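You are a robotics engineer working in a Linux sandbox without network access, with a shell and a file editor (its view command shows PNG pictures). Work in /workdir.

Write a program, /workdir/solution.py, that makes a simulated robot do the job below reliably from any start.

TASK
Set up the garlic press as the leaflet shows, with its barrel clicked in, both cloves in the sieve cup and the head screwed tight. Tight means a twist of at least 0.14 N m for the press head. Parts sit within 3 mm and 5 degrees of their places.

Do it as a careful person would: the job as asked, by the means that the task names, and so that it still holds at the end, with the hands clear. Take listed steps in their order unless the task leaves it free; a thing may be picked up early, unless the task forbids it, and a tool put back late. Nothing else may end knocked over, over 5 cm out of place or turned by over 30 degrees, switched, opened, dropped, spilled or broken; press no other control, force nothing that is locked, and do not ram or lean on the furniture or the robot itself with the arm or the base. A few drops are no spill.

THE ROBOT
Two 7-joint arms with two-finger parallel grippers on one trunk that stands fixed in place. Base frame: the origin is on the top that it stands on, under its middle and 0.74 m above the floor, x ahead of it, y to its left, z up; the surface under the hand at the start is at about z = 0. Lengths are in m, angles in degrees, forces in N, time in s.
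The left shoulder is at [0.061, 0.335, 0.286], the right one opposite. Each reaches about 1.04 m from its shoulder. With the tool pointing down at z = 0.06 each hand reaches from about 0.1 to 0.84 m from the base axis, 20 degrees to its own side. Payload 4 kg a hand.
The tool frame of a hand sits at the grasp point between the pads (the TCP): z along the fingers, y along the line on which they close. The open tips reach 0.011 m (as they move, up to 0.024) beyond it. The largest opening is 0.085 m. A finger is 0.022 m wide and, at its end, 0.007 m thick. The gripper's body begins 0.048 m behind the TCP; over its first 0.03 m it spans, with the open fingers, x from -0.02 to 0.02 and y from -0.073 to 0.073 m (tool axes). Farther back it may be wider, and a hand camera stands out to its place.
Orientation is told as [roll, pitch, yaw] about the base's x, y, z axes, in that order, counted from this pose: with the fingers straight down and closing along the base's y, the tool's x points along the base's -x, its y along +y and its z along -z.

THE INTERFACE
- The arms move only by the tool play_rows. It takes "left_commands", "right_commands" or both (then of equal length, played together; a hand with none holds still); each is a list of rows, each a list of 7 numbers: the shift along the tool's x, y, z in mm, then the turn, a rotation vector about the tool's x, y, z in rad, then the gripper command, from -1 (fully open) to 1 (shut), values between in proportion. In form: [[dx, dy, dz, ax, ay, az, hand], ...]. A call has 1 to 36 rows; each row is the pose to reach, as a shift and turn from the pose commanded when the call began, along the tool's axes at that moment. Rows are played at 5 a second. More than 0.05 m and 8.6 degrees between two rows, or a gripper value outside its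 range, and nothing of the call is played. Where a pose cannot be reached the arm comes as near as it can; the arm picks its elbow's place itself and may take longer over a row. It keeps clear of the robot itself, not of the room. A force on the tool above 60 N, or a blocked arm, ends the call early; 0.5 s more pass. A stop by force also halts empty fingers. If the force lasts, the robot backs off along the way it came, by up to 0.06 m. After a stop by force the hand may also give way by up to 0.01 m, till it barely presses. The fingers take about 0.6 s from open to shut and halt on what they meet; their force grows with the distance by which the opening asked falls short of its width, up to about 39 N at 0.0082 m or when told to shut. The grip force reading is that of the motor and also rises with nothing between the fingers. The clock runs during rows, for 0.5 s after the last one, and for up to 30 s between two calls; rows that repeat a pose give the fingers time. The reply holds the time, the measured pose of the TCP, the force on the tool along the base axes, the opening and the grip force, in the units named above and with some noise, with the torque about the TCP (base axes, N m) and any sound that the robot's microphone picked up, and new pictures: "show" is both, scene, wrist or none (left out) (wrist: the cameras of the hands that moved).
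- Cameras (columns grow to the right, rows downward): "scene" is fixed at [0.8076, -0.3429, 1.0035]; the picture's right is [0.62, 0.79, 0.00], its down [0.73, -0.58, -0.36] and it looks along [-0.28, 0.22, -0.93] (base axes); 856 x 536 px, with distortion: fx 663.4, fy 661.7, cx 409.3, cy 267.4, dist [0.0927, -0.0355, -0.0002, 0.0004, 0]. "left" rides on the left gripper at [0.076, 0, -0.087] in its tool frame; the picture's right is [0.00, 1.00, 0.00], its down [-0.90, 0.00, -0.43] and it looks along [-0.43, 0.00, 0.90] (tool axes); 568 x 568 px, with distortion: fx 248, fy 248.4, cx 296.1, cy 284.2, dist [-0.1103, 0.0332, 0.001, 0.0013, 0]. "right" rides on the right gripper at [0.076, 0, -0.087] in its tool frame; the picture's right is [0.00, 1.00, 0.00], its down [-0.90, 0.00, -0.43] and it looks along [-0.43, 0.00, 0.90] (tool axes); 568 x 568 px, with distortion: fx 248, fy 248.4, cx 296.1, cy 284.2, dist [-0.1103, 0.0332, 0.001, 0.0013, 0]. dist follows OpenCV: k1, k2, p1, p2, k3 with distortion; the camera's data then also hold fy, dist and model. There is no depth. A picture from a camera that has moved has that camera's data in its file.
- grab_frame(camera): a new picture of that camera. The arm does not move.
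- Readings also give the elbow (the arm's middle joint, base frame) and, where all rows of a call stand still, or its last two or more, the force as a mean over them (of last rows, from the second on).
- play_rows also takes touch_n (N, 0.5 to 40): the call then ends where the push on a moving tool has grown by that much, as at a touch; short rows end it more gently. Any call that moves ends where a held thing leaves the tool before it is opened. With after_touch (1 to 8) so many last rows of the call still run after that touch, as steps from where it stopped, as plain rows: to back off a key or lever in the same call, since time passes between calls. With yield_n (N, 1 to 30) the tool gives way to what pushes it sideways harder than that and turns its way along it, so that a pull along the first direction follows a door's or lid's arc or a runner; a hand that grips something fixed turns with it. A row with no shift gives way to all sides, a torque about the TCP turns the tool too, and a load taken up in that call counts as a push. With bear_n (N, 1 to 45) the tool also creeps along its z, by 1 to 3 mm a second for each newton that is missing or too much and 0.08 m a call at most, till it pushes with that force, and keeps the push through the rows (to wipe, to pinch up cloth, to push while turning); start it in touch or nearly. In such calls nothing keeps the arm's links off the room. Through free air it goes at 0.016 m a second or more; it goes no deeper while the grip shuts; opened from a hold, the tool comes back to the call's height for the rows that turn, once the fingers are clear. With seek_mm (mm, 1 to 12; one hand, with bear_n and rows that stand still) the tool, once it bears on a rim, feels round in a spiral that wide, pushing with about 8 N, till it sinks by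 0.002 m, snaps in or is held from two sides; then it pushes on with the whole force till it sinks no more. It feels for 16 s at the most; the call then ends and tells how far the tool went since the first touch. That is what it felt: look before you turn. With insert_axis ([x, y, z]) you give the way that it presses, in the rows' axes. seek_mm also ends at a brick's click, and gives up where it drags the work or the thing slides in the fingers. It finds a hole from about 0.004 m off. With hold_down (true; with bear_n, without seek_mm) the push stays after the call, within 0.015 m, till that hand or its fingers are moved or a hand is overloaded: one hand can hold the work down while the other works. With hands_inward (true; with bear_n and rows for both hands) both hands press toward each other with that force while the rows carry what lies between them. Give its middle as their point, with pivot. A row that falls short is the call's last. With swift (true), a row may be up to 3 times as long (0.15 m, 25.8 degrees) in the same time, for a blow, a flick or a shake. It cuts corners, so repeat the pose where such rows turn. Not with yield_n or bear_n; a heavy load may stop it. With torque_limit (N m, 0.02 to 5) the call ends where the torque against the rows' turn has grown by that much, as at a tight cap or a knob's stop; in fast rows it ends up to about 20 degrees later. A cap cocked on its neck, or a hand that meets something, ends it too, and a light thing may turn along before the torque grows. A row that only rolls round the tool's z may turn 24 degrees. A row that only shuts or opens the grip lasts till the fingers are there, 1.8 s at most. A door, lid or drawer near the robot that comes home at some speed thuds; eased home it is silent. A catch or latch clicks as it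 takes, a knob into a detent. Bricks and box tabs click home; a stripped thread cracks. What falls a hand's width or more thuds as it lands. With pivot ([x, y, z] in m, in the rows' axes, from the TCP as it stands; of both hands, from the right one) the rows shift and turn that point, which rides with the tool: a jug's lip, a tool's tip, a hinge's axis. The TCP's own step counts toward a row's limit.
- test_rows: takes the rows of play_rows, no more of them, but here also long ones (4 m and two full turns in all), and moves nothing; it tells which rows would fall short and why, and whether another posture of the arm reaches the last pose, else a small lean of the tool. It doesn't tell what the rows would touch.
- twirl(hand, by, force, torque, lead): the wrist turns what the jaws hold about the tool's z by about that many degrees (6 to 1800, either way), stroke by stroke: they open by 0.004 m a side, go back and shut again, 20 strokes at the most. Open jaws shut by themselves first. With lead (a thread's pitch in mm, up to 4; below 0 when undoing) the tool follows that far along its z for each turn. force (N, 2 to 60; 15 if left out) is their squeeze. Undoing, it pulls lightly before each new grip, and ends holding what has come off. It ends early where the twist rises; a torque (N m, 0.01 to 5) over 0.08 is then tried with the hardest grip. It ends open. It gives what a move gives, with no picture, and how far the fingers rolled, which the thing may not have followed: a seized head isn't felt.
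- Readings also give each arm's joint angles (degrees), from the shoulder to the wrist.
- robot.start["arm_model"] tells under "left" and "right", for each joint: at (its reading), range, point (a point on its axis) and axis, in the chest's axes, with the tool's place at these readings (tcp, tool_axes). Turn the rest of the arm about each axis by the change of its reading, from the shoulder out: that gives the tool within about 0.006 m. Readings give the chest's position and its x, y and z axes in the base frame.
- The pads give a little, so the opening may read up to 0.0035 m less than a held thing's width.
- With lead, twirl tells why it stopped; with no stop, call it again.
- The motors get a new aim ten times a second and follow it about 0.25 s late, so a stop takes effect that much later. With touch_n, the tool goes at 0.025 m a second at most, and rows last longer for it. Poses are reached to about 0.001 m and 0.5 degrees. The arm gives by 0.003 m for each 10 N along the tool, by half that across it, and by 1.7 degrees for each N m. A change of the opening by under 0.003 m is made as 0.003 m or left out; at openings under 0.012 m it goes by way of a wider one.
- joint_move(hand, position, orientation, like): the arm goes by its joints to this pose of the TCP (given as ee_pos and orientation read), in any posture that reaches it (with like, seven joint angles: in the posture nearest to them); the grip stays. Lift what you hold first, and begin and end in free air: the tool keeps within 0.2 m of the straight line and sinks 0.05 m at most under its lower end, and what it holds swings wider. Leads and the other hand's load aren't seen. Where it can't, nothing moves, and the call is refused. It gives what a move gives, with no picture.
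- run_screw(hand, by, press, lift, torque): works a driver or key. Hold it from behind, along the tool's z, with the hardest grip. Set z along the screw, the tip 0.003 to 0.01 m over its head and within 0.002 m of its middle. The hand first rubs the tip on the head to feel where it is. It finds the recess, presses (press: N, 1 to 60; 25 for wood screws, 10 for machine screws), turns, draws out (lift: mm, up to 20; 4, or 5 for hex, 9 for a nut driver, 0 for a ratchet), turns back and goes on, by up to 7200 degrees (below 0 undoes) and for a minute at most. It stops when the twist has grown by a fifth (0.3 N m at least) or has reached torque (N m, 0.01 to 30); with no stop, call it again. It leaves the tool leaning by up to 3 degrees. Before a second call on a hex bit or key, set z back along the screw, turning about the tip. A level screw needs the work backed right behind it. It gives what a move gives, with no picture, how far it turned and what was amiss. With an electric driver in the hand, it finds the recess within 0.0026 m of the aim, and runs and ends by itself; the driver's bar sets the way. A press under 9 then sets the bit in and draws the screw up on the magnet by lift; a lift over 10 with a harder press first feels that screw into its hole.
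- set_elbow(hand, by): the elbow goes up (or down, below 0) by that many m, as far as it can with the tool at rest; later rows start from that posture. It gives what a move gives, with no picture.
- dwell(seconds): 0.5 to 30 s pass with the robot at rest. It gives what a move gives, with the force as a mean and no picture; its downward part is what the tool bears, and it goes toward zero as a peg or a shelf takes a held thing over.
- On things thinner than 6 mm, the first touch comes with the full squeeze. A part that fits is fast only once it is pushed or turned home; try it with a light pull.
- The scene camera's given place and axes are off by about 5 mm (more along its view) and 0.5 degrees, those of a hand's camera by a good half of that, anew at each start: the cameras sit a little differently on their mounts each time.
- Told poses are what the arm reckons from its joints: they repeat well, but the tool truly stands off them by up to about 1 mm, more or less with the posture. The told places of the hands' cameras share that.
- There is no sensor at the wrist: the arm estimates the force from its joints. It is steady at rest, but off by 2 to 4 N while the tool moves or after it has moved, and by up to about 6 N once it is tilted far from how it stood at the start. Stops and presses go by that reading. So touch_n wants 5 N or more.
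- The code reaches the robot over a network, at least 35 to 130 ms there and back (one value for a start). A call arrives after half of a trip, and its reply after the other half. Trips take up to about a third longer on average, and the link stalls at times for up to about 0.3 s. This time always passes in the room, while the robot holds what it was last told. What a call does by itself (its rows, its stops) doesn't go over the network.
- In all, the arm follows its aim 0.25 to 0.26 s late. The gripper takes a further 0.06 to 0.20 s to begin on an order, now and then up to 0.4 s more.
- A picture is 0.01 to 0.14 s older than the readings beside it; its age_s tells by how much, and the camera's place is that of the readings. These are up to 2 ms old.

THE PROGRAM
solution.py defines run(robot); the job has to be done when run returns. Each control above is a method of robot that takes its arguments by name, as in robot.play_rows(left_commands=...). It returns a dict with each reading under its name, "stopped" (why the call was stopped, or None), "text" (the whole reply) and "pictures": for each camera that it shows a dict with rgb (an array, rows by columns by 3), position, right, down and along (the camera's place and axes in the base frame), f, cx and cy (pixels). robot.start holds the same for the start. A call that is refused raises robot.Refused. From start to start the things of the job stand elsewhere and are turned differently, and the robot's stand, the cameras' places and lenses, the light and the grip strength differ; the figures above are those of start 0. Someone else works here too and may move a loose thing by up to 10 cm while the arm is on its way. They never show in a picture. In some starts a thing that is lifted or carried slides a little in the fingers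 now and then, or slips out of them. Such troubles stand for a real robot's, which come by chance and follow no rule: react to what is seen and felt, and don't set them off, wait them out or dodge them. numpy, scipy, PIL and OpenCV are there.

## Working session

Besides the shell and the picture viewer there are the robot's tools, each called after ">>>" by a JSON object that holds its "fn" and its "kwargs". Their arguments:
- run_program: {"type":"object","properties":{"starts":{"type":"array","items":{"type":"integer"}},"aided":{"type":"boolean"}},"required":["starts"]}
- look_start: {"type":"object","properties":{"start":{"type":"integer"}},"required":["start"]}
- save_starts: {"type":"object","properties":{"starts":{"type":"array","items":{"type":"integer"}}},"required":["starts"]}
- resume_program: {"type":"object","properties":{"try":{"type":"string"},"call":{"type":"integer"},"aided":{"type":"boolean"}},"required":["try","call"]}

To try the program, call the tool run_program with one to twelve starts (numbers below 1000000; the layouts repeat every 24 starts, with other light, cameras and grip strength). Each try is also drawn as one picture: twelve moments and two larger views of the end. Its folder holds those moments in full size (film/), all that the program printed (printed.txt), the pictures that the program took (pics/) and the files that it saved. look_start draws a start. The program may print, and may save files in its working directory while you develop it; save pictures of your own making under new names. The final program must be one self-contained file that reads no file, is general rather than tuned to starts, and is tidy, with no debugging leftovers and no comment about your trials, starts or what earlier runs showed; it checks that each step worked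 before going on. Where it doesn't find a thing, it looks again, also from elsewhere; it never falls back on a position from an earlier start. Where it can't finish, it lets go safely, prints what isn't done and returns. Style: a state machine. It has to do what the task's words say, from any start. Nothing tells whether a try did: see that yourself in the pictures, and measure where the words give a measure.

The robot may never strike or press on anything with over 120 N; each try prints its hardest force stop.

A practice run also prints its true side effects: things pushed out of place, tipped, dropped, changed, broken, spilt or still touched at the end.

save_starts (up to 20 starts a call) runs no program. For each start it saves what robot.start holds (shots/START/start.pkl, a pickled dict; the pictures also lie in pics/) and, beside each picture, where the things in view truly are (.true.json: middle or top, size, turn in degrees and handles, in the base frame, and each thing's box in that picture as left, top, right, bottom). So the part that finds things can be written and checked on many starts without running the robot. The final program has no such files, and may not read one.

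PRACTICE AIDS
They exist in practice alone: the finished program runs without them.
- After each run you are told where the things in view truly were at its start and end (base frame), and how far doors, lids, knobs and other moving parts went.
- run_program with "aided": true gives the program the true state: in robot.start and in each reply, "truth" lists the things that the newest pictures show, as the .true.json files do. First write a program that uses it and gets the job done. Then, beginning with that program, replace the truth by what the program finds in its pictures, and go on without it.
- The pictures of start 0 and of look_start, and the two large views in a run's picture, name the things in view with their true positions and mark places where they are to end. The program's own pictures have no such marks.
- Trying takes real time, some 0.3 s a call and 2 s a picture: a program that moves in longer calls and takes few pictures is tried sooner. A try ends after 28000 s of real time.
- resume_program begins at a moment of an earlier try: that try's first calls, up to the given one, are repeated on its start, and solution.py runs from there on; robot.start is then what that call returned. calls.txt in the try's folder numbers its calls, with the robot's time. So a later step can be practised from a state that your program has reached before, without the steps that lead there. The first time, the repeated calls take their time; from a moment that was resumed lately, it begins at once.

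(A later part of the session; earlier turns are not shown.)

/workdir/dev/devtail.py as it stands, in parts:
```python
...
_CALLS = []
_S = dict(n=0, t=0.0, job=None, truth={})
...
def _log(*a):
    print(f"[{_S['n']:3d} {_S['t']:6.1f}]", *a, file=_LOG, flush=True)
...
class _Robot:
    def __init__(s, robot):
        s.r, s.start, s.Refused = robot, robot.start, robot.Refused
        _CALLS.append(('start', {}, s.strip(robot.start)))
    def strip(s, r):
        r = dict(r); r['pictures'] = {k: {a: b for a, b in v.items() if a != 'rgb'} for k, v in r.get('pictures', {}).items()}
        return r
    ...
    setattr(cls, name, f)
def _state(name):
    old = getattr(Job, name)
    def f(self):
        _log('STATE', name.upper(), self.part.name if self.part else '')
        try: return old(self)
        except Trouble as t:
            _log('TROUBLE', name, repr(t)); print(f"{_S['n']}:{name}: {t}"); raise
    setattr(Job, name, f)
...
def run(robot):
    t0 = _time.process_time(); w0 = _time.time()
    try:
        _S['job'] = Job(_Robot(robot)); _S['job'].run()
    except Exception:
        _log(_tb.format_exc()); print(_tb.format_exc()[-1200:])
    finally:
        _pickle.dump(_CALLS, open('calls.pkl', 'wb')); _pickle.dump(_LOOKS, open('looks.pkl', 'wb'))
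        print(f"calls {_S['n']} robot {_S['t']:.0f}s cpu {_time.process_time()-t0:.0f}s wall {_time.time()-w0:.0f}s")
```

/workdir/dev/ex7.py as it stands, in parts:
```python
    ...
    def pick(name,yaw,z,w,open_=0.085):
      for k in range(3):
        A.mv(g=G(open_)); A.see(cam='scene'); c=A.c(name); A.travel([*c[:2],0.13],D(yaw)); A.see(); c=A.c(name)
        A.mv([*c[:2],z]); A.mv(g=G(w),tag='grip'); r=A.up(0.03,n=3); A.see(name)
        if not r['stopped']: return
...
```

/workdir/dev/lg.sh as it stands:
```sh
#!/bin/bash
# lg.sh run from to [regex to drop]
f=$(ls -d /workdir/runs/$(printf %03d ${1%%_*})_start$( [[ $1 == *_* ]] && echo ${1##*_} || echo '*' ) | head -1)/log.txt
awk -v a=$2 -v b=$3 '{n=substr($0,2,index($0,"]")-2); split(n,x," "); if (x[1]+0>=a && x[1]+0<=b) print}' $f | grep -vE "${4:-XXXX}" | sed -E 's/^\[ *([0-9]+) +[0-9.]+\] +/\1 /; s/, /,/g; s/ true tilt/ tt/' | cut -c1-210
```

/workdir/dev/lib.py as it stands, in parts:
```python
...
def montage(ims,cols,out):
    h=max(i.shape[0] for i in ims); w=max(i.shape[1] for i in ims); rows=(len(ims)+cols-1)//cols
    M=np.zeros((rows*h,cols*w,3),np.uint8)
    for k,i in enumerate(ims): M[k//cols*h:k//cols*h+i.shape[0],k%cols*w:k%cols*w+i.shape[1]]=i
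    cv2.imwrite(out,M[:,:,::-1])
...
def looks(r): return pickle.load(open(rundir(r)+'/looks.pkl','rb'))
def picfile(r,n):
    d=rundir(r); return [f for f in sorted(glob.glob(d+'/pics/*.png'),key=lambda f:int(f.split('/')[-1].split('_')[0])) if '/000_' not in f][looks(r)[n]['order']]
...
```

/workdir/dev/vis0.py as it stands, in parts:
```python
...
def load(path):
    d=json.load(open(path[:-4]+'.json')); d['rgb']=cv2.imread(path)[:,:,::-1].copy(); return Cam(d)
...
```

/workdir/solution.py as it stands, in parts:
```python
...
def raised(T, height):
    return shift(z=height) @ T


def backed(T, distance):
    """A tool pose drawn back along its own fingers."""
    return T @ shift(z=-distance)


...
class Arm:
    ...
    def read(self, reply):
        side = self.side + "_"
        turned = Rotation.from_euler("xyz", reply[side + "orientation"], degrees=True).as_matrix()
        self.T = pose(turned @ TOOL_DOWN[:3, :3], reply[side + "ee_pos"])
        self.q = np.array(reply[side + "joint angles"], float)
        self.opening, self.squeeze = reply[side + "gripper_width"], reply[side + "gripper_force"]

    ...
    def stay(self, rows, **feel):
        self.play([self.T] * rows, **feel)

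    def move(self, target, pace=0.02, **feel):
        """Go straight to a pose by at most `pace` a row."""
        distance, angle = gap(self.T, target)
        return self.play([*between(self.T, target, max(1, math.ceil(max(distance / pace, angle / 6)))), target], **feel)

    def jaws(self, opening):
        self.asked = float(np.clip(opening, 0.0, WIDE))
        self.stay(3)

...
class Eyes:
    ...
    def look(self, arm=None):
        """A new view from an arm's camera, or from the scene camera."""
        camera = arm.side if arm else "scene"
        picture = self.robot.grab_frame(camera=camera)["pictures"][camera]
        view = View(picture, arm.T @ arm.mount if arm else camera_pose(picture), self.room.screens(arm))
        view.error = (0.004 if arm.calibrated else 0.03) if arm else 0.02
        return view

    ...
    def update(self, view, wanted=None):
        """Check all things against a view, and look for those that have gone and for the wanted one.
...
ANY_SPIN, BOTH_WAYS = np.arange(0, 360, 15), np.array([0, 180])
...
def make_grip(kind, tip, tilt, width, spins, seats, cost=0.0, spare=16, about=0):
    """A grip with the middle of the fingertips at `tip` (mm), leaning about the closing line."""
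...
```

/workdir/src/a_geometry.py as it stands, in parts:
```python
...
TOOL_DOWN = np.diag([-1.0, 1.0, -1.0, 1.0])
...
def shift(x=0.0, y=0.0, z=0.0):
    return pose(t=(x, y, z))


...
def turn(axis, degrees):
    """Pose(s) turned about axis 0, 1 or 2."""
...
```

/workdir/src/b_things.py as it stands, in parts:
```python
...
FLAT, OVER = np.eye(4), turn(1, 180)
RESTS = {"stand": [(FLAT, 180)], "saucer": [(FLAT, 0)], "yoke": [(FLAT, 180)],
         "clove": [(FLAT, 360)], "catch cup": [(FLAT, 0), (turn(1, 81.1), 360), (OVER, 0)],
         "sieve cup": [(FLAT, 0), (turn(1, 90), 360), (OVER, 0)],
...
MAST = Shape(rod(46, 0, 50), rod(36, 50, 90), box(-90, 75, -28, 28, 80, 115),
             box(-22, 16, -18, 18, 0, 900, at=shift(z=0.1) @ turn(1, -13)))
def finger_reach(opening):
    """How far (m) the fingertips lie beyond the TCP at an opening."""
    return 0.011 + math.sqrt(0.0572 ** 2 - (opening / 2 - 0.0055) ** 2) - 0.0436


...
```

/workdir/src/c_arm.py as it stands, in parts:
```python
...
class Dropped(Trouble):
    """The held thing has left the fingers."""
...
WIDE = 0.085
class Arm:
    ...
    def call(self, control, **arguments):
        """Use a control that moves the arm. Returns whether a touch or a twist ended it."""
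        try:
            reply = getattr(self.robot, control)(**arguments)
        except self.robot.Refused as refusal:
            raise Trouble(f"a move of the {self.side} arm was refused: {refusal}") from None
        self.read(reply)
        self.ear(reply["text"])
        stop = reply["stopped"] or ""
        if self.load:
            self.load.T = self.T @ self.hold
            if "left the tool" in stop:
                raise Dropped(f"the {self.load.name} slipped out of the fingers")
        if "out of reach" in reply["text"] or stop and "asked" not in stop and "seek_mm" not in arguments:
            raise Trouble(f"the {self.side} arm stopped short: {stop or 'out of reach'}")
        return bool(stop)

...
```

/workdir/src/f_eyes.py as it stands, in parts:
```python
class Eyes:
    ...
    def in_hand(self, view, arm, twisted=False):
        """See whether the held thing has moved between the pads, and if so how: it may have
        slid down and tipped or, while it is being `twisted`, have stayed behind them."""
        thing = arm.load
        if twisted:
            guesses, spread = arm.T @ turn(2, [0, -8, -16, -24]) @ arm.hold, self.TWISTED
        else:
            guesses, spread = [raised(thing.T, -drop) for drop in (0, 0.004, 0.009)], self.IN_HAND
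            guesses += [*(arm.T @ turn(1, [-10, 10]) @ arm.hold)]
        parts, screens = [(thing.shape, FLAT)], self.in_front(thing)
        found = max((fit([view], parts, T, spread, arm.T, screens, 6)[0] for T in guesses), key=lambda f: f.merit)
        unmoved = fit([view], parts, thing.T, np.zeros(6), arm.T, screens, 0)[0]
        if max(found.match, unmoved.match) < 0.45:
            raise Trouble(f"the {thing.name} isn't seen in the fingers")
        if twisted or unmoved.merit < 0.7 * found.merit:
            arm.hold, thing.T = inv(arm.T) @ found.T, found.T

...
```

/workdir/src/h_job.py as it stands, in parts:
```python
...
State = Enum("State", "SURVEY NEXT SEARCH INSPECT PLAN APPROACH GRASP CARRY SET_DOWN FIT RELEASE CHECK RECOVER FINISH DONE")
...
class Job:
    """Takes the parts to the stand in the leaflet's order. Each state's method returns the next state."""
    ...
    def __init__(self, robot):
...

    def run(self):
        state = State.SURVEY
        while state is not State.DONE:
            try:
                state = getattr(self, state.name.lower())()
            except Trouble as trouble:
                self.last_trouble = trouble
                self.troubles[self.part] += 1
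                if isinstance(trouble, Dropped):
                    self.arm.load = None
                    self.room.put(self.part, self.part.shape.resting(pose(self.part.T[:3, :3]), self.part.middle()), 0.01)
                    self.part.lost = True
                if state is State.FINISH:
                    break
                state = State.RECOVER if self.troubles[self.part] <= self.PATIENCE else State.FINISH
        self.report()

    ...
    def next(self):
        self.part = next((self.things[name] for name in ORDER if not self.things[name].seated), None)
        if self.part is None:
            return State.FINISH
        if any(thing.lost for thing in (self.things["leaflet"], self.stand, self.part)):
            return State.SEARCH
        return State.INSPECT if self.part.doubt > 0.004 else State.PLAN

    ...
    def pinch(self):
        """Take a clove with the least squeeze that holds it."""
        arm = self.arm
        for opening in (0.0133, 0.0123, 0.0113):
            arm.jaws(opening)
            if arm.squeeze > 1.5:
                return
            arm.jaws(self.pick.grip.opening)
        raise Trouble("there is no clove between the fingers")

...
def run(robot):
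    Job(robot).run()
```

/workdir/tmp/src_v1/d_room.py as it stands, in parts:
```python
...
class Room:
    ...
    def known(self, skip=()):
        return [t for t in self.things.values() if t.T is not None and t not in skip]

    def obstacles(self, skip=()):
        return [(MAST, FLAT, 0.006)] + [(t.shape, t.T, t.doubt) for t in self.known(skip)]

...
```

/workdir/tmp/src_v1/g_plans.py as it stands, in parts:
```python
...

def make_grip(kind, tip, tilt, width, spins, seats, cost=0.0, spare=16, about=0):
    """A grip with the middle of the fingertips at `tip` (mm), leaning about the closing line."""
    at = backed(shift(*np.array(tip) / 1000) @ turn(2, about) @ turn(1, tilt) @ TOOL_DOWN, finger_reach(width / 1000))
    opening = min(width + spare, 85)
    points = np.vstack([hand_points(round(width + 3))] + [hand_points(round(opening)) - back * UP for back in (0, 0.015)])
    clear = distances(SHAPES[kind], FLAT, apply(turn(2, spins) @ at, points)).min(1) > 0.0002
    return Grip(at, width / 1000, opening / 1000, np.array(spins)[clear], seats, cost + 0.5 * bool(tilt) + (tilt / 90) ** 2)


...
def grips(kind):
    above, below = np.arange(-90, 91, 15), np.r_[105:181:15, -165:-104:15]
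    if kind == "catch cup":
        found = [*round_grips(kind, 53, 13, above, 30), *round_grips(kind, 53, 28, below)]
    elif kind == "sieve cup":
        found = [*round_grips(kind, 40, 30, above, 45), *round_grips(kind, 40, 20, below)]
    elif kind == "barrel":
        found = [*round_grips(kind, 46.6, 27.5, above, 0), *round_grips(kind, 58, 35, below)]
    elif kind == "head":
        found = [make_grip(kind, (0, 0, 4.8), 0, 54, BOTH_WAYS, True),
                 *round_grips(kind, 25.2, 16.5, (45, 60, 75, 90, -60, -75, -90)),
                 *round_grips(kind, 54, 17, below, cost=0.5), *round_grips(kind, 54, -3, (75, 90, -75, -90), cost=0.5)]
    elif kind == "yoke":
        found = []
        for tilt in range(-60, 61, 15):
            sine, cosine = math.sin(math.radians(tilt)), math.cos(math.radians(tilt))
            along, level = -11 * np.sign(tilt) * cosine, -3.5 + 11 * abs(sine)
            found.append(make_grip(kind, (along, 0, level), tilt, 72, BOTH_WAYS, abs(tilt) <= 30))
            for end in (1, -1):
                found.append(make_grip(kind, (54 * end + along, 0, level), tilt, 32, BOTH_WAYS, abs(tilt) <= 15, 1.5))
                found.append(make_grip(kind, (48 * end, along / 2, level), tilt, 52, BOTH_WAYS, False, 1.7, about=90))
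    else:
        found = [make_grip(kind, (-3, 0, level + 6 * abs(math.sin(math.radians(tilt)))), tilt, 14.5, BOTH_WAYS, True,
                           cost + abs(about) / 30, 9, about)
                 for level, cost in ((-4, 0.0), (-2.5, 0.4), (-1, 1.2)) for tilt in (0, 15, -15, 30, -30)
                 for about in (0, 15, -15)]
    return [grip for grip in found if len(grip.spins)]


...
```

View /workdir/tmp/m.png

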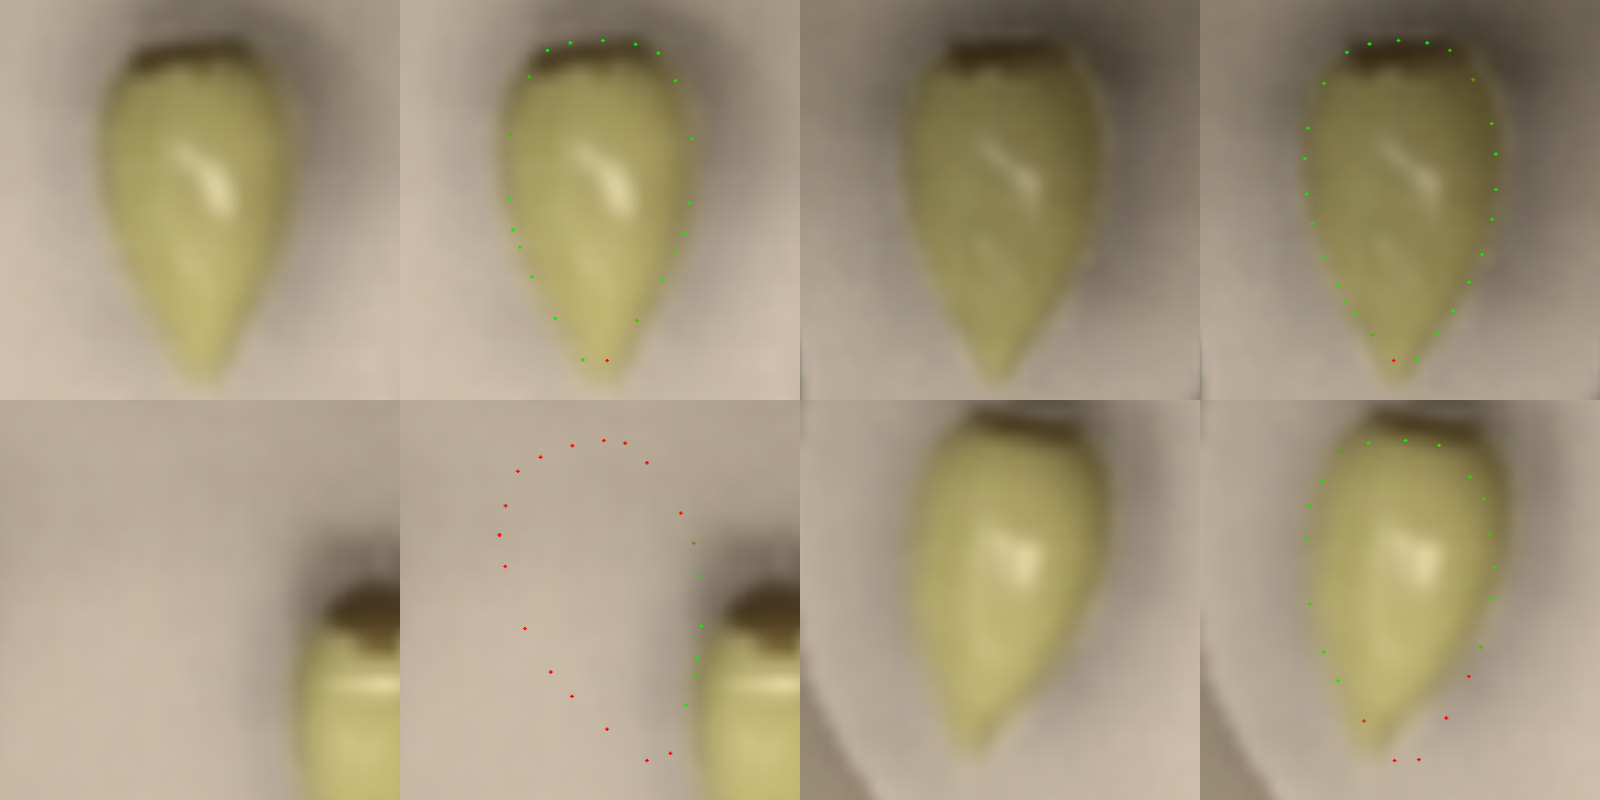

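```bash
cd /workdir; sed -n 124,132p runs/020_start1/calls.txt | cut -c1-200; python - <<'E'
import pickle
C=pickle.load(open('runs/020_start1/calls.pkl','rb'))
print(C[128][1]); print(C[128][2]['text'])
for t in C[125][2]['truth']: print(t)
E
cat dev/exlib.py; cat dev/ex7.py; cat dev/base0.py
```

```text
124 207.8 s play_rows
125 207.9 s grab_frame
126 209.3 s play_rows
127 211.2 s play_rows
128 213.3 s play_rows
129 214.7 s play_rows
130 215.8 s play_rows
131 217.6 s play_rows
132 219.7 s joint_move
{'right_commands': [[2.7755575615628914e-14, 0.0, 6.938893903907228e-15, -2.0530492628506185e-19, -9.688551713411808e-20, -2.343996982290101e-18, 0.6870588235294117], [2.7755575615628914e-14, 0.0, 6.938893903907228e-15, -2.0530492628506185e-19, -9.688551713411808e-20, -2.343996982290101e-18, 0.6870588235294117], [2.7755575615628914e-14, 0.0, 6.938893903907228e-15, -2.0530492628506185e-19, -9.688551713411808e-20, -2.343996982290101e-18, 0.6870588235294117]]}
t: 213.3
left_ee_pos: [0.2979, 0.3287, 0.6032]
left_orientation: [-12.8, -15.7, 40.1]
left_force: [0.9, -2.4, -0.3]
left_mean force: [0.79, -2.29, -0.41]
left_moment: [0.31, 0.15, 0.26]
left_gripper_width: 0.0851
left_gripper_force: 0.0
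left_joint angles: [2.9, -15.1, 1.3, 65.1, 1.0, 109.9, 140.6]
left_elbow: [-0.0491, 0.3411, 0.692]
right_ee_pos: [0.2881, -0.0338, 0.0333]
right_orientation: [-0.3, -0.2, -70.8]
right_force: [0.2, 0.0, -1.8]
right_mean force: [-0.08, -0.13, -2.1]
right_moment: [0.14, 0.2, 0.04]
right_gripper_width: 0.0129
right_gripper_force: 0.0
right_joint angles: [51.9, 35.5, -0.5, 119.8, 0.6, 25.0, 56.4]
right_elbow: [0.215, -0.1409, 0.628]
right joints allow a turn about the tool's z of: [300.0, -180.0]
chest position: [-0.0001, 0.0001, 0.2857]
chest axes: [[1.0, 0.0, 0.0], [0.0, 1.0, 0.0], [0.0, 0.0, 1.0]]
stopped in row 3 (right hand): the held thing left the tool; the commanded pose is now the measured one
{'name': 'press stand', 'centre': [0.452, -0.216, 0.044], 'size': [0.17, 0.11, 0.088], 'yaw': -95.0, 'tilt': 0, 'foot_top_z': [0.0, 0.088]}
{'name': 'steel catch cup', 'centre': [0.452, -0.216, 0.031], 'size': [0.054, 0.054, 0.032], 'yaw': 116.0, 'tilt': 0, 'foot_top_z': [0.015, 0.047]}
{'name': 'press yoke', 'centre': [0.452, -0.216, 0.075], 'size': [0.148, 0.072, 0.01], 'yaw': 85.0, 'tilt': 0, 'foot_top_z': [0.07, 0.08]}
{'name': 'steel sieve cup', 'centre': [0.451, -0.217, 0.083], 'size': [0.04, 0.04, 0.044], 'yaw': -135.0, 'tilt': 0, 'foot_top_z': [0.061, 0.105]}
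{'name': 'plump garlic clove', 'centre': [0.252, -0.045, 0.011], 'size': [0.015, 0.027, 0.013], 'yaw': 6.0, 'tilt': 9, 'foot_top_z': [0.003, 0.02]}
{'name': 'plump garlic clove', 'centre': [0.289, -0.036, 0.011], 'size': [0.015, 0.027, 0.013], 'yaw': 22.0, 'tilt': 9, 'foot_top_z': [0.003, 0.02]}
{'name': 'brass barrel', 'centre': [0.452, -0.216, 0.087], 'size': [0.058, 0.057, 0.058], 'yaw': -96.0, 'tilt': 0, 'foot_top_z': [0.058, 0.116]}
{'name': 'press head', 'centre': [0.598, -0.246, 0.027], 'size': [0.054, 0.054, 0.07], 'yaw': 102.0, 'tilt': 90, 'foot_top_z': [0.0, 0.054]}
{'name': 'white saucer', 'centre': [0.272, -0.041, 0.008], 'size': [0.11, 0.11, 0.015], 'yaw': 13.0, 'tilt': 0, 'foot_top_z': [0.0, 0.015]}
{'name': 'leaflet', 'centre': [0.571, 0.219, 0.133], 'size': [0.42, 0.193, 0.265], 'yaw': 5.0, 'tilt': 0, 'foot_top_z': [0.0, 0.265]}
np.set_printoptions(precision=4,suppress=True,linewidth=200)
def G(w): return float(np.clip(1-w/0.0425,-1,1))
def D(yaw,pitch=0): return rpy2R([0,pitch,yaw])
class X(Arm):
    def __init__(s,robot,side):
        Arm.__init__(s,robot,side); s.T={}; s.note(robot.start); s.g=G(robot.start[side+'_gripper_width'])
    def note(s,r):
        cl=[t for t in r.get('truth',[]) if 'clove' in t['name']]
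        for t in r.get('truth',[]): s.T[t['name']]=t
        if cl: s.cl=cl
    def t(s,name): return [t for k,t in s.T.items() if name in k][0]
    def c(s,name): return np.array(s.t(name)['centre'])
    def see(s,*names,cam=None):
        r=s.robot.grab_frame(camera=cam or s.side); s.note(r)
        for n in names:
            for t in r['truth']:
                if n in t['name']: print('  T',t['name'],t['centre'],t['yaw'],t['tilt'],t['foot_top_z'],{k:v for k,v in t.items() if k not in('name','centre','yaw','tilt','foot_top_z','box','size')})
    def rep(s,tag,r):
        s.last=r
        print(tag,'t',r['t'],'p',r[s.side+'_ee_pos'],'o',r[s.side+'_orientation'],'F',r[s.side+'_force'],'M',r[s.side+'_moment'],'w',r[s.side+'_gripper_width'],r[s.side+'_gripper_force']); extra(r)
    def mv(s,p=None,R=None,g=None,step=0.04,ang=8,n=None,hold=1,tag='mv',**kw):
        p=s.p if p is None else np.array(p); R=s.R if R is None else R; g=s.g if g is None else g
        while True:
            rows=s.rows(p,R,g,step,ang,n,hold)
            if len(rows)<=36: r=s.play(rows,**kw); break
            s.play(rows[:30])
        if 'bear_n' in kw: s.sync()
        if tag!='mv' or r['stopped']: s.rep(tag,r)
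        else: extra(r)
        return r
    def up(s,dz,**kw): return s.mv(s.p+[0,0,dz],**kw)
    def travel(s,p,R,z=0.22):
        if s.p[2]<z: s.mv([*s.p[:2],z])
        assert any(jm(s,[p[0],p[1],max(z,p[2])],R,psis=[-20,-10,0,10,20]) for _ in range(3)); s.mv(p)
def near(y,ref,per=180): return ref+(y-ref+per/2)%per-per/2
def run(robot):
    A=X(robot,'right'); A.see('stand',cam='scene'); S=A.c('barrel')
    def pick(name,yaw,z,w,open_=0.085):
      for k in range(3):
        A.mv(g=G(open_)); A.see(cam='scene'); c=A.c(name); A.travel([*c[:2],0.13],D(yaw)); A.see(); c=A.c(name)
        A.mv([*c[:2],z]); A.mv(g=G(w),tag='grip'); r=A.up(0.03,n=3); A.see(name)
        if not r['stopped']: return
    def align(name,z,yaw):
        A.travel([*S[:2],z],D(yaw)); A.see(name)
        d=S-A.c(name); d[2]=0; A.mv(A.p+d); A.see(name)
    pick('sieve',180,0.054,0.035,0.06); align('sieve',0.18,180)
    A.up(-0.05,touch_n=8,step=0.005,tag='down'); A.see('sieve'); A.up(0.002); A.mv(g=G(0.06),tag='open'); A.see('sieve'); A.up(0.06); A.see('sieve','barrel')
    for k in range(2):
        A.see(cam='scene'); cl=[t for t in A.cl if t['centre'][2]<0.05][0]; c=np.array(cl['centre']); yaw=near(cl['yaw']+90,270)
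        A.mv(g=G(0.026)); A.travel([*c[:2],0.1],D(yaw)); A.see('clove'); A.mv([*c[:2],0.031],tag='at',touch_n=8); A.see()
        for w in ((0.0133,) if k==0 else (0.004,)): A.mv(g=G(w),tag='grip%g'%w)
        A.see('clove'); A.up(0.05); A.see('clove')
        A.travel([*S[:2],0.16],D(270)); A.see('clove'); A.mv([*S[:2],0.125],touch_n=8,tag='in'); A.see('clove'); A.mv(g=G(0.021),tag='open'); A.see('clove'); A.up(0.05); A.see('clove')
    A.mv(g=-1); A.see('head',cam='scene'); c=A.c('head'); y=141; h=np.array([np.cos(np.radians(y)),np.sin(np.radians(y)),0])
    cap=c-h*(0.035-0.007); al=np.radians(55); zt=-(h*np.cos(al)+np.array([0,0,np.sin(al)])); yt=np.cross([0,0,1],h); xt=np.cross(yt,zt)
    if xt[2]<0: xt,yt=-xt,-yt
    R=np.array([xt,yt,zt]).T; p=cap-zt*0.008
    A.travel(p-zt*0.08,R); A.see('head'); A.mv(p,touch_n=8,tag='at'); A.see('head'); A.mv(g=1,tag='grip'); A.see('head'); A.up(0.08); A.see('head')

    # stand it upright
    Rh=np.array([[0,0,1.],np.cross(h,[0,0,1.]),h]).T; Ho=cap-h*0.007+[0,0,0.08]
    Rg=Rh.T@A.R; pg=Rh.T@(A.p-Ho)
    Rn=Rot.from_euler('z',200,degrees=True).as_matrix(); spot=np.array([0.60,-0.2,0.0])
    A.travel(spot+Rn@pg+[0,0,0.04],Rn@Rg); A.see('head'); A.up(-0.05,touch_n=8,step=0.005,tag='down'); A.see('head'); A.mv(g=-1,tag='open'); A.mv(A.p-A.R[:,2]*0.08); A.see('head')
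    c=A.c('head'); A.travel([*c[:2],0.13],D(200)); A.see('head')
import numpy as np, cv2, pickle, math
from scipy.spatial.transform import Rotation as Rot
R0=np.diag([-1.,1.,-1.])
def rpy2R(o): return Rot.from_euler('xyz',o,degrees=True).as_matrix()@R0
def R2rpy(R): return Rot.from_matrix(R@R0.T).as_euler('xyz',degrees=True)
def unit(v): v=np.asarray(v,float); return v/np.linalg.norm(v)
CAMP=np.array([0.076,0,-0.087]); CAMR=np.array([[0,1,0],[-0.902,0,-0.432],[-0.432,0,0.902]]).T
def look_pose(campos,target,right):
    a=unit(np.array(target)-campos); r=np.array(right,float); r=unit(r-a*(r@a)); d=np.cross(a,r)
    C=np.array([r,d,a]).T; R=C@CAMR.T
    R=Rot.from_matrix(R).as_matrix()
    return np.array(campos)-R@CAMP,R
class Arm:
    def __init__(s,robot,side):
        s.robot=robot; s.side=side; s.last=robot.start; s.g=-1; s.sync(); s.n=0
    def meas(s): return np.array(s.last[s.side+'_ee_pos']),rpy2R(s.last[s.side+'_orientation'])
    def sync(s): s.p,s.R=s.meas()
    def rows(s,p,R,g,step=0.04,ang=8,n=None,hold=0):
        d=s.R.T@(np.array(p)-s.p); rv=Rot.from_matrix(s.R.T@R).as_rotvec()
        n=n or max(1,math.ceil(np.linalg.norm(d)/step),math.ceil(np.degrees(np.linalg.norm(rv))/ang))
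        r=[list(map(float,[*(d*1000*k/n),*(rv*k/n),g])) for k in range(1,n+1)]
        return r+[r[-1]]*hold
    def play(s,rows,**kw):
        s.last=s.robot.play_rows(**{s.side+'_commands':rows},**kw)
        r=np.array(rows[-1]); s.g=rows[-1][6]
        if s.last['stopped']: s.sync()
        else: s.p,s.R=s.p+s.R@r[:3]/1000,s.R@Rot.from_rotvec(r[3:6]).as_matrix()
        return s.last
    def go(s,p=None,R=None,g=None,step=0.04,ang=8,n=None,hold=1,**kw):
        p=s.p if p is None else np.array(p); R=s.R if R is None else R; g=s.g if g is None else g
        while True:
            rows=s.rows(p,R,g,step,ang,n,hold)
            if len(rows)<=36: r=s.play(rows,**kw); break
            s.play(rows[:30])
        mp,mR=s.meas()
        print('go',np.round(p,4),np.round(R2rpy(R),1),'err',np.round((mp-p)*1000,1),round(np.degrees(Rot.from_matrix(mR.T@R).magnitude()),1),'F',r[s.side+'_force'],'M',r[s.side+'_moment'],'w',r[s.side+'_gripper_width'],r[s.side+'_gripper_force'],'q',r[s.side+'_joint angles'],r['stopped'])
        return r
    def pic(s,name=None):
        r=s.robot.grab_frame(camera=s.side); s.n+=1
        return r['pictures'][s.side]
```

```bash
cd /workdir; python - <<'E'
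import sys; sys.path.insert(0,'dev')
from lib import *
ims=[cv2.imread(picfile(20,n))[:,:,::-1] for n in (125,135)]
montage([cv2.resize(i[100:480,100:480],None,fx=2,fy=2) for i in ims],2,'tmp/m.png')
E
```

```text
(no output)
```

View /workdir/tmp/m.png

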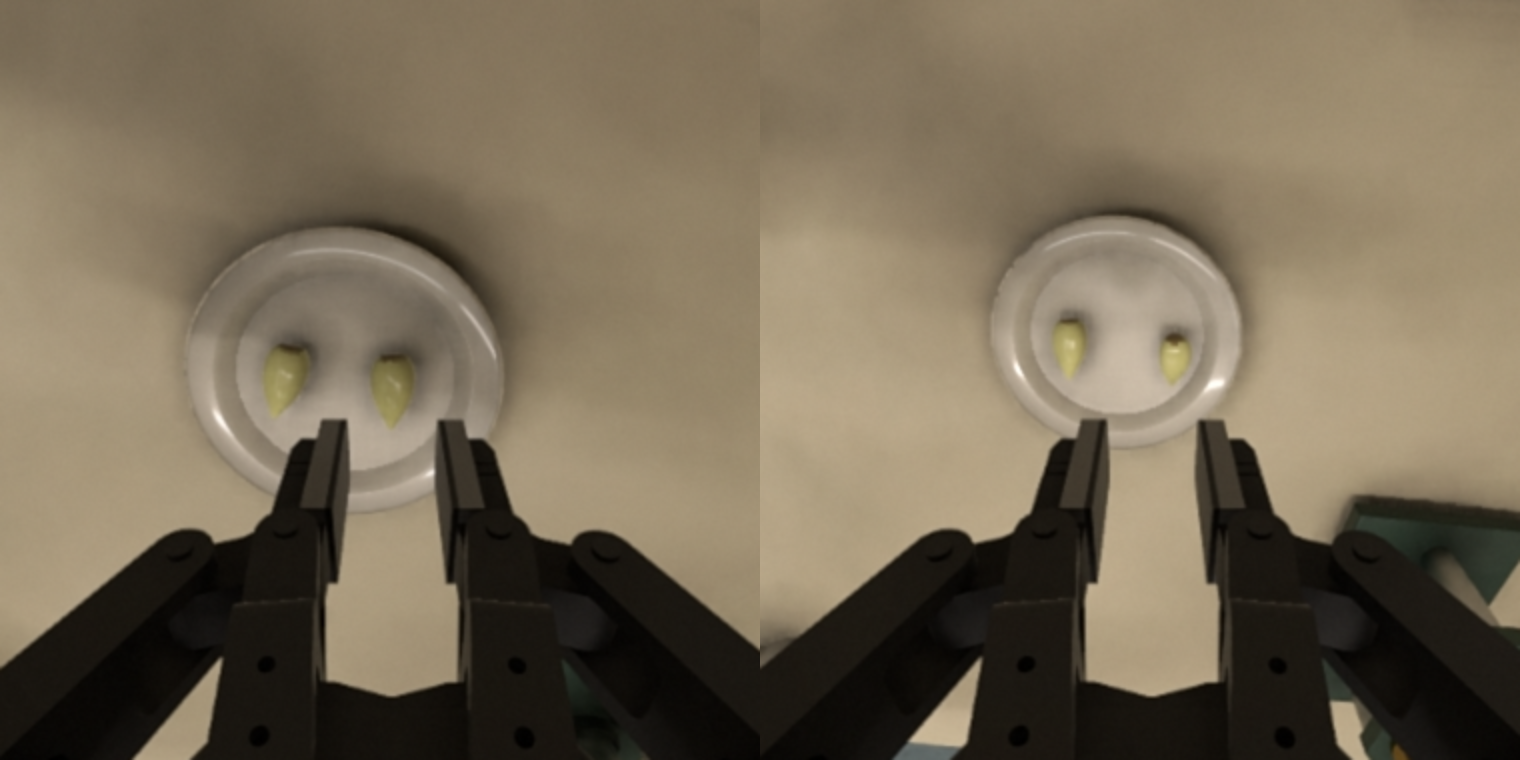

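```bash
cd /workdir; cat dev/build.py; python - <<'E'
import re
s=open('dev/devtail.py').read()
s=s.replace('''        _log('STATE', name.upper(), self.part.name if self.part else '')
''','''        _log('STATE', name.upper(), self.part.name if self.part else ''); _SNAPS.append(_freeze(self, name))
''')
s=s.replace('''def _state(name):''','''_SNAPS = []
_RESUME = None
def _freeze(job, state):
    def plain(x):
        if isinstance(x, Arm): return ('@arm', x.side)
        if isinstance(x, Thing): return ('@thing', x.name)
        if isinstance(x, tuple) and hasattr(x, '_fields'): return ('@nt', type(x).__name__, [plain(v) for v in x])
        if isinstance(x, Counter): return ('@counter', [(plain(k), v) for k, v in x.items()])
        if isinstance(x, Exception): return str(x)
        if isinstance(x, list): return [plain(v) for v in x]
        return x
    def fields(o, skip): return {k: plain(v) for k, v in o.__dict__.items() if k not in skip}
    return (_S['n'], state, _pickle.dumps(dict(
        job=fields(job, ('robot', 'arms', 'room', 'eyes', 'planner', 'things', 'stand')), planner=fields(job.planner, ('room',)),
        arms=[fields(a, ('robot', 'ear', 'chain')) for a in job.arms], things={k: fields(t, ('shape',)) for k, t in job.things.items()})))
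def _thaw(job, blob):
    d = _pickle.loads(blob)
    def live(x):
        if isinstance(x, tuple) and x and isinstance(x[0], str):
            if x[0] == '@arm': return next(a for a in job.arms if a.side == x[1])
            if x[0] == '@thing': return job.things[x[1]]
            if x[0] == '@nt': return globals()[x[1]](*[live(v) for v in x[2]])
            if x[0] == '@counter': return Counter({live(k): v for k, v in x[1]})
        return [live(v) for v in x] if isinstance(x, list) else x
    for o, f in [(job, d['job']), (job.planner, d['planner']), *zip(job.arms, d['arms']), *((job.things[k], f) for k, f in d['things'].items())]:
        o.__dict__.update({k: live(v) for k, v in f.items()})
def _state(name):''')
s=s.replace('''    def __init__(s, robot):
        s.r, s.start, s.Refused = robot, robot.start, robot.Refused
        _CALLS.append(('start', {}, s.strip(robot.start)))''','''    def __init__(s, robot):
        s.r, s.start, s.Refused = robot, _RESUME['start'] if _RESUME else robot.start, robot.Refused
        _CALLS.append(('start', {}, s.strip(s.start)))''')
s=s.replace('''        _S['job'] = Job(_Robot(robot)); _S['job'].run()
''','''        job = _S['job'] = Job(_Robot(robot))
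        if _RESUME:
            _S['n'] = _RESUME['n']; _thaw(job, _RESUME['blob']); _CALLS.extend([None] * _S['n'])
            if 'experiment' in globals(): experiment(job)
            else: job.run(State[_RESUME['state'].upper()])
        else: job.run()
''')
s=s.replace('''_pickle.dump(_LOOKS, open('looks.pkl', 'wb'))''','''_pickle.dump(_LOOKS, open('looks.pkl', 'wb')); _pickle.dump(_SNAPS, open('snaps.pkl', 'wb'))''')
open('dev/devtail.py','w').write(s)
s=open('src/h_job.py').read()
s=s.replace('''    def run(self):
        state = State.SURVEY
''','''    def run(self, state=State.SURVEY):
''')
open('src/h_job.py','w').write(s)
E
cat > dev/build.py <<'E'
# build.py [final] | [resume RUN CALL [STATE] [experiment.py]]
import glob,sys,pickle
a=sys.argv[1:]
s=''.join(open(f).read() for f in sorted(glob.glob('/workdir/src/*.py')))
if a[:1]!=['final']:
    s+=open('/workdir/dev/devtail.py').read()
if a[:1]==['resume']:
    r=a[1].split('_'); d=glob.glob(f'/workdir/runs/{int(r[0]):03d}_start{r[1] if len(r)>1 else "*"}')[0]; n=int(a[2])
    want=[x for x in a[3:] if not x.endswith('.py')]
    start=pickle.load(open(d+'/calls.pkl','rb'))[0][2]
    try: snap=[x for x in pickle.load(open(d+'/snaps.pkl','rb')) if x[0]==n and (not want or x[1]==want[0])][0]
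    except FileNotFoundError:
        L=pickle.load(open(d+'/looks.pkl','rb'))[n]
        for x in L['arms']: x['asked']=x['opening']
        snap=(n,'next',pickle.dumps(dict(job={},planner={},arms=L['arms'],things=L['things'])))
    s+=f"\n_RESUME = _pickle.loads({pickle.dumps(dict(start=start,n=n,state=snap[1],blob=snap[2]))!r})\n"
    for x in a[3:]:
        if x.endswith('.py'): s+=open(x).read()
    print('resume',d.split('/')[-1],n,snap[1])
open('/workdir/solution.py','w').write(s); compile(s,'s','exec'); print(len(s.splitlines()),'lines')
E
cat > dev/x1.py <<'E'
def cloves():
    return [t for t in _S['truth'] if 'clove' in t['name']]
def experiment(job):
    arm = job.arm = job.arms[1]; part = job.part = job.things['first clove']
    def see():
        job.eyes.look(arm); _log('   T', [(t['centre'], t['yaw'], t['tilt']) for t in cloves()])
    grip = make_grip('clove', (-3, 0, -4), 0, 14.5, BOTH_WAYS, True, 0, 9, 0)
    T = part.T @ grip.at
    arm.move(backed(T, 0.01)); arm.move(backed(T, -0.006), pace=0.003, touch_n=5); see()
    arm.move(raised(arm.T, 0.0015)); see()
    for w in (0.0165, 0.0133):
        try: arm.jaws(w)
        except Trouble: pass
        see()
    arm.stay(3); arm.move(raised(arm.T, 0.03)); see()
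    arm.move(raised(arm.T, -0.0295)); arm.jaws(0.024); see()
    for w in (0.0133, 0.024, 0.0137, 0.024, 0.0128, 0.024):
        try: arm.jaws(w)
        except Trouble: pass
        see()
E
python dev/build.py resume 20 125 dev/x1.py
```

```text
import glob,sys
def text(dev):
    s=''.join(open(f).read() for f in sorted(glob.glob('/workdir/src/*.py')))
    if dev: s+=open('/workdir/dev/devtail.py').read()
    return s
if __name__=='__main__':
    open('/workdir/solution.py','w').write(text('final' not in sys.argv))
resume 020_start1 125 next
1957 lines
```

>>> {"fn": "resume_program", "kwargs": {"try": "020_start1", "call": 125, "aided": true}}

```text
start 1: the program ran to its end; ended at 232 s after 27 calls; force stops 0; side effects: none; picture: runs/021_start1/film.png
truly, at the start (base frame, m): press stand middle [0.452, -0.216, 0.044], turned -95.0 degrees; steel catch cup middle [0.501, -0.063, 0.016], turned 105.0 degrees; press yoke middle [0.706, -0.064, 0.005], turned 47.0 degrees; steel sieve cup middle [0.85, -0.231, 0.022], turned -141.0 degrees; plump garlic clove middle [0.252, -0.045, 0.011], turned 6.0 degrees; plump garlic clove middle [0.289, -0.036, 0.011], turned 22.0 degrees; brass barrel middle [0.72, -0.248, 0.029], turned -80.0 degrees; press head middle [0.598, -0.246, 0.027], turned 102.0 degrees; leaflet middle [0.571, 0.219, 0.133], turned 5.0 degrees; white saucer middle [0.272, -0.041, 0.008], turned 13.0 degrees
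truly, at the end (base frame, m): press stand middle [0.452, -0.216, 0.044], turned -95.0 degrees; steel catch cup middle [0.452, -0.216, 0.031], turned 116.0 degrees; press yoke middle [0.452, -0.216, 0.075], turned 85.0 degrees; steel sieve cup middle [0.451, -0.217, 0.083], turned -135.0 degrees; plump garlic clove middle [0.252, -0.045, 0.011], turned 6.0 degrees; plump garlic clove middle [0.288, -0.036, 0.011], turned 25.0 degrees; brass barrel middle [0.452, -0.216, 0.087], turned -96.0 degrees; press head middle [0.598, -0.246, 0.027], turned 102.0 degrees; white saucer middle [0.272, -0.041, 0.008], turned 13.0 degrees; leaflet middle [0.571, 0.219, 0.133], turned 5.0 degrees
calls 152 robot 232s cpu 4s wall 26s
```

```bash
cd /workdir; dev/lg.sh 21 0 999 'pic right' | sed -E 's/\(\[0.252,-0.045,0.011\],6.0,9\),?//'
```

```text
126 play_ r 3  [288.8,-33.2,42.4] [-0.3,-0.2,-71.3] F [-2.9,0.4,-0.3] Mz -0.05 w 0.0237 0.1 q7 56.3 
127 play_ r 7 {'touch_n': 5} [288.5,-33.7,29.2] [0.1,0.0,-71.8] F [-0.3,-1.7,0.9] Mz 0.13 w 0.0237 0.4 q7 55.6 stopped in row 6 (right hand): the force on the tool changed
128 T [([0.289,-0.036,0.011],22.0,9)]
129 play_ r 2  [288.3,-33.4,30.8] [0.2,0.0,-71.8] F [-1.8,-0.9,0.5] Mz 0.03 w 0.0237 0.1 q7 55.6 
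130 T [([0.289,-0.036,0.011],22.0,9)]
131 play_ r 3  [288.3,-33.5,30.7] [0.2,0.0,-71.8] F [-1.8,-1.0,0.4] Mz 0.03 w 0.0168 0.0 q7 55.6 
132 T [([0.289,-0.036,0.011],22.0,9)]
133 play_ r 3  [288.3,-33.4,30.7] [0.2,0.0,-71.8] F [-1.8,-1.0,0.5] Mz 0.03 w 0.0136 0.1 q7 55.6 stopped in row 3 (right hand): the held thing left the tool;
134 T [([0.289,-0.036,0.011],22.0,9)]
135 play_ r 3  [288.3,-33.5,30.7] [0.2,0.0,-71.8] F [-1.9,-1.0,0.5] Mz 0.02 w 0.0136 0.1 q7 55.6 
136 play_ r 3  [288.5,-33.5,60.9] [0.2,0.0,-71.8] F [1.8,0.2,-1.8] Mz -0.07 w 0.0136 0.2 q7 55.4 
137 T [([0.289,-0.036,0.011],22.0,9)]
138 play_ r 3  [288.4,-33.7,30.5] [0.2,-0.1,-71.8] F [-0.2,0.2,0.4] Mz 0.03 w 0.0136 0.1 q7 55.1 
139 play_ r 3  [288.4,-33.7,30.5] [0.2,-0.1,-71.8] F [-0.1,0.2,0.4] Mz 0.07 w 0.0244 0.0 q7 55.1 
140 T [([0.288,-0.037,0.011],25.0,33)]
141 play_ r 3  [288.4,-33.7,30.5] [0.2,-0.1,-71.8] F [-0.1,0.2,0.4] Mz 0.03 w 0.0136 0.1 q7 55.1 
142 T [([0.288,-0.036,0.011],25.0,33)]
143 play_ r 3  [288.4,-33.7,30.4] [0.2,-0.1,-71.8] F [0.0,0.2,0.4] Mz 0.04 w 0.0244 0.1 q7 55.1 
144 T [([0.288,-0.036,0.011],25.0,33)]
145 play_ r 3  [288.4,-33.8,30.4] [0.2,-0.1,-71.8] F [-0.1,0.3,0.4] Mz 0.06 w 0.0136 0.1 q7 55.1 
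146 T [([0.288,-0.036,0.011],25.0,33)]
147 play_ r 3  [288.4,-33.8,30.4] [0.2,-0.1,-71.8] F [0.0,0.2,0.5] Mz 0.04 w 0.0244 0.2 q7 55.1 
148 T [([0.288,-0.036,0.011],25.0,33)]
149 play_ r 3  [288.4,-33.8,30.4] [0.2,-0.1,-71.8] F [0.0,0.3,0.6] Mz 0.05 w 0.0129 0.6 q7 55.1 
150 T [([0.288,-0.036,0.011],25.0,33)]
151 play_ r 3  [288.4,-33.8,30.3] [0.2,-0.1,-71.8] F [-0.1,0.2,0.5] Mz 0.05 w 0.0237 0.1 q7 55.1 
152 T [([0.288,-0.036,0.011],25.0,33)]
```

```bash
cd /workdir; python - <<'E'
def sub(f,a,b,c=1):
    s=open(f).read(); assert s.count(a)>=1,(f,a); open(f,'w').write(s.replace(a,b) if c==0 else s.replace(a,b,c))
sub('src/c_arm.py','''        stop = reply["stopped"] or ""
        if self.load:
            self.load.T = self.T @ self.hold
            if "left the tool" in stop:
                raise Dropped(f"the {self.load.name} slipped out of the fingers")
        if "out of reach" in reply["text"] or stop and "asked" not in stop and "seek_mm" not in arguments:
''','''        stop = reply["stopped"] or ""
        if self.load:
            self.load.T = self.T @ self.hold
            if "left the tool" in stop:
                raise Dropped(f"the {self.load.name} slipped out of the fingers")
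        expected = "asked" in stop or "left the tool" in stop or "seek_mm" in arguments
        if "out of reach" in reply["text"] or stop and not expected:
''')
sub('src/h_job.py','''        for opening in (0.0133, 0.0123, 0.0113):
            arm.jaws(opening)
            if arm.squeeze > 1.5:
                return
            arm.jaws(self.pick.grip.opening)
''','''        for opening in np.arange(0.013, 0.008, -0.0009):
            arm.jaws(opening)
            if arm.squeeze > 3:
                return
            arm.jaws(opening + 0.004)
''')
sub('src/b_things.py','''"clove": [(FLAT, 360)],''','''"clove": [(FLAT, 360), (turn(1, 30), 360)],''')
sub('src/g_plans.py','''def make_grip(kind, tip, tilt, width, spins, seats, cost=0.0, spare=16, about=0):
    """A grip with the middle of the fingertips at `tip` (mm), leaning about the closing line."""
    at = backed(shift(*np.array(tip) / 1000) @ turn(2, about) @ turn(1, tilt) @ TOOL_DOWN, finger_reach(width / 1000))
''','''def make_grip(kind, tip, tilt, width, spins, seats, cost=0.0, spare=16, turned=FLAT):
    """A grip with the middle of the fingertips at `tip` (mm), leaning about the closing line."""
    at = backed(shift(*np.array(tip) / 1000) @ turned @ turn(1, tilt) @ TOOL_DOWN, finger_reach(width / 1000))
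''')
sub('src/g_plans.py','''False, 1.7, about=90))''','''False, 1.7, turned=turn(2, 90)))''')
sub('src/g_plans.py','''                           cost + abs(about) / 30, 9, about)
                 for level, cost in ((-4, 0.0), (-2.5, 0.4), (-1, 1.2)) for tilt in (0, 15, -15, 30, -30)
                 for about in (0, 15, -15)]''','''                           cost + (abs(about) + abs(roll)) / 20, 9, turn(2, about) @ turn(0, roll))
                 for level, cost in ((-5, 0.0), (-3, 1.0), (-1, 2.5)) for tilt in (0, 15, -15, 30, -30)
                 for about, roll in ((0, 0), (20, 0), (-20, 0), (0, 20), (0, -20), (0, 35), (0, -35))]''')
sub('src/d_room.py','''        return [(MAST, FLAT, 0.006)] + [(t.shape, t.T, t.doubt) for t in self.known(skip)]''',
'''        return [(MAST, FLAT, 0.006)] + [(t.shape, t.T, t.doubt * (t.kind != "saucer")) for t in self.known(skip)]''')
sub('src/f_eyes.py','''        thing = arm.load
        if twisted:''','''        thing = arm.load
        if thing.kind == "clove":
            return
        if twisted:''')
E
cat > dev/x2.py <<'E'
def experiment(job):
    job.arm = job.arms[1]; job.clicked = True; job.arm.asked = WIDE
    job.run(State.NEXT)
E
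python dev/build.py resume 20 117 dev/x2.py
```

```text
resume 020_start1 117 next
1943 lines
```

>>> {"fn": "resume_program", "kwargs": {"try": "020_start1", "call": 117, "aided": true}}

```text
start 1: the program ran to its end; ended at 274 s after 44 calls; force stops 0; side effects: none; picture: runs/022_start1/film.png
truly, at the start (base frame, m): press stand middle [0.452, -0.216, 0.044], turned -95.0 degrees; steel catch cup middle [0.501, -0.063, 0.016], turned 105.0 degrees; press yoke middle [0.706, -0.064, 0.005], turned 47.0 degrees; steel sieve cup middle [0.85, -0.231, 0.022], turned -141.0 degrees; plump garlic clove middle [0.252, -0.045, 0.011], turned 6.0 degrees; plump garlic clove middle [0.289, -0.036, 0.011], turned 22.0 degrees; brass barrel middle [0.72, -0.248, 0.029], turned -80.0 degrees; press head middle [0.598, -0.246, 0.027], turned 102.0 degrees; leaflet middle [0.571, 0.219, 0.133], turned 5.0 degrees; white saucer middle [0.272, -0.041, 0.008], turned 13.0 degrees
truly, at the end (base frame, m): press stand middle [0.452, -0.216, 0.044], turned -95.0 degrees; steel catch cup middle [0.452, -0.216, 0.031], turned 116.0 degrees; press yoke middle [0.452, -0.216, 0.075], turned 85.0 degrees; steel sieve cup middle [0.451, -0.217, 0.083], turned -135.0 degrees; plump garlic clove middle [0.252, -0.045, 0.011], turned 6.0 degrees; plump garlic clove middle [0.451, -0.22, 0.07], turned -61.0 degrees; brass barrel middle [0.452, -0.216, 0.087], turned -96.0 degrees; press head middle [0.598, -0.246, 0.027], turned 102.0 degrees
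141:check: the first clove doesn't sit where it should
147:plan: no way to take the first clove
148:plan: no way to take the first clove
149:plan: no way to take the first clove
150:plan: no way to take the first clove
151:plan: no way to take the first clove
152:plan: no way to take the first clove
153:plan: no way to take the first clove
154:plan: no way to take the first clove
155:plan: no way to take the first clove
156:plan: no way to take the first clove
157:plan: no way to take the first clove
158:plan: no way to take the first clove
159:plan: no way to take the first clove
160:plan: no way to take the first clove
Not done: the first clove is not in place; the second clove is not in place; the head is not in place; the head is not tight. Last trouble: no way to take the first clove
calls 161 robot 274s cpu 23s wall 68s
```

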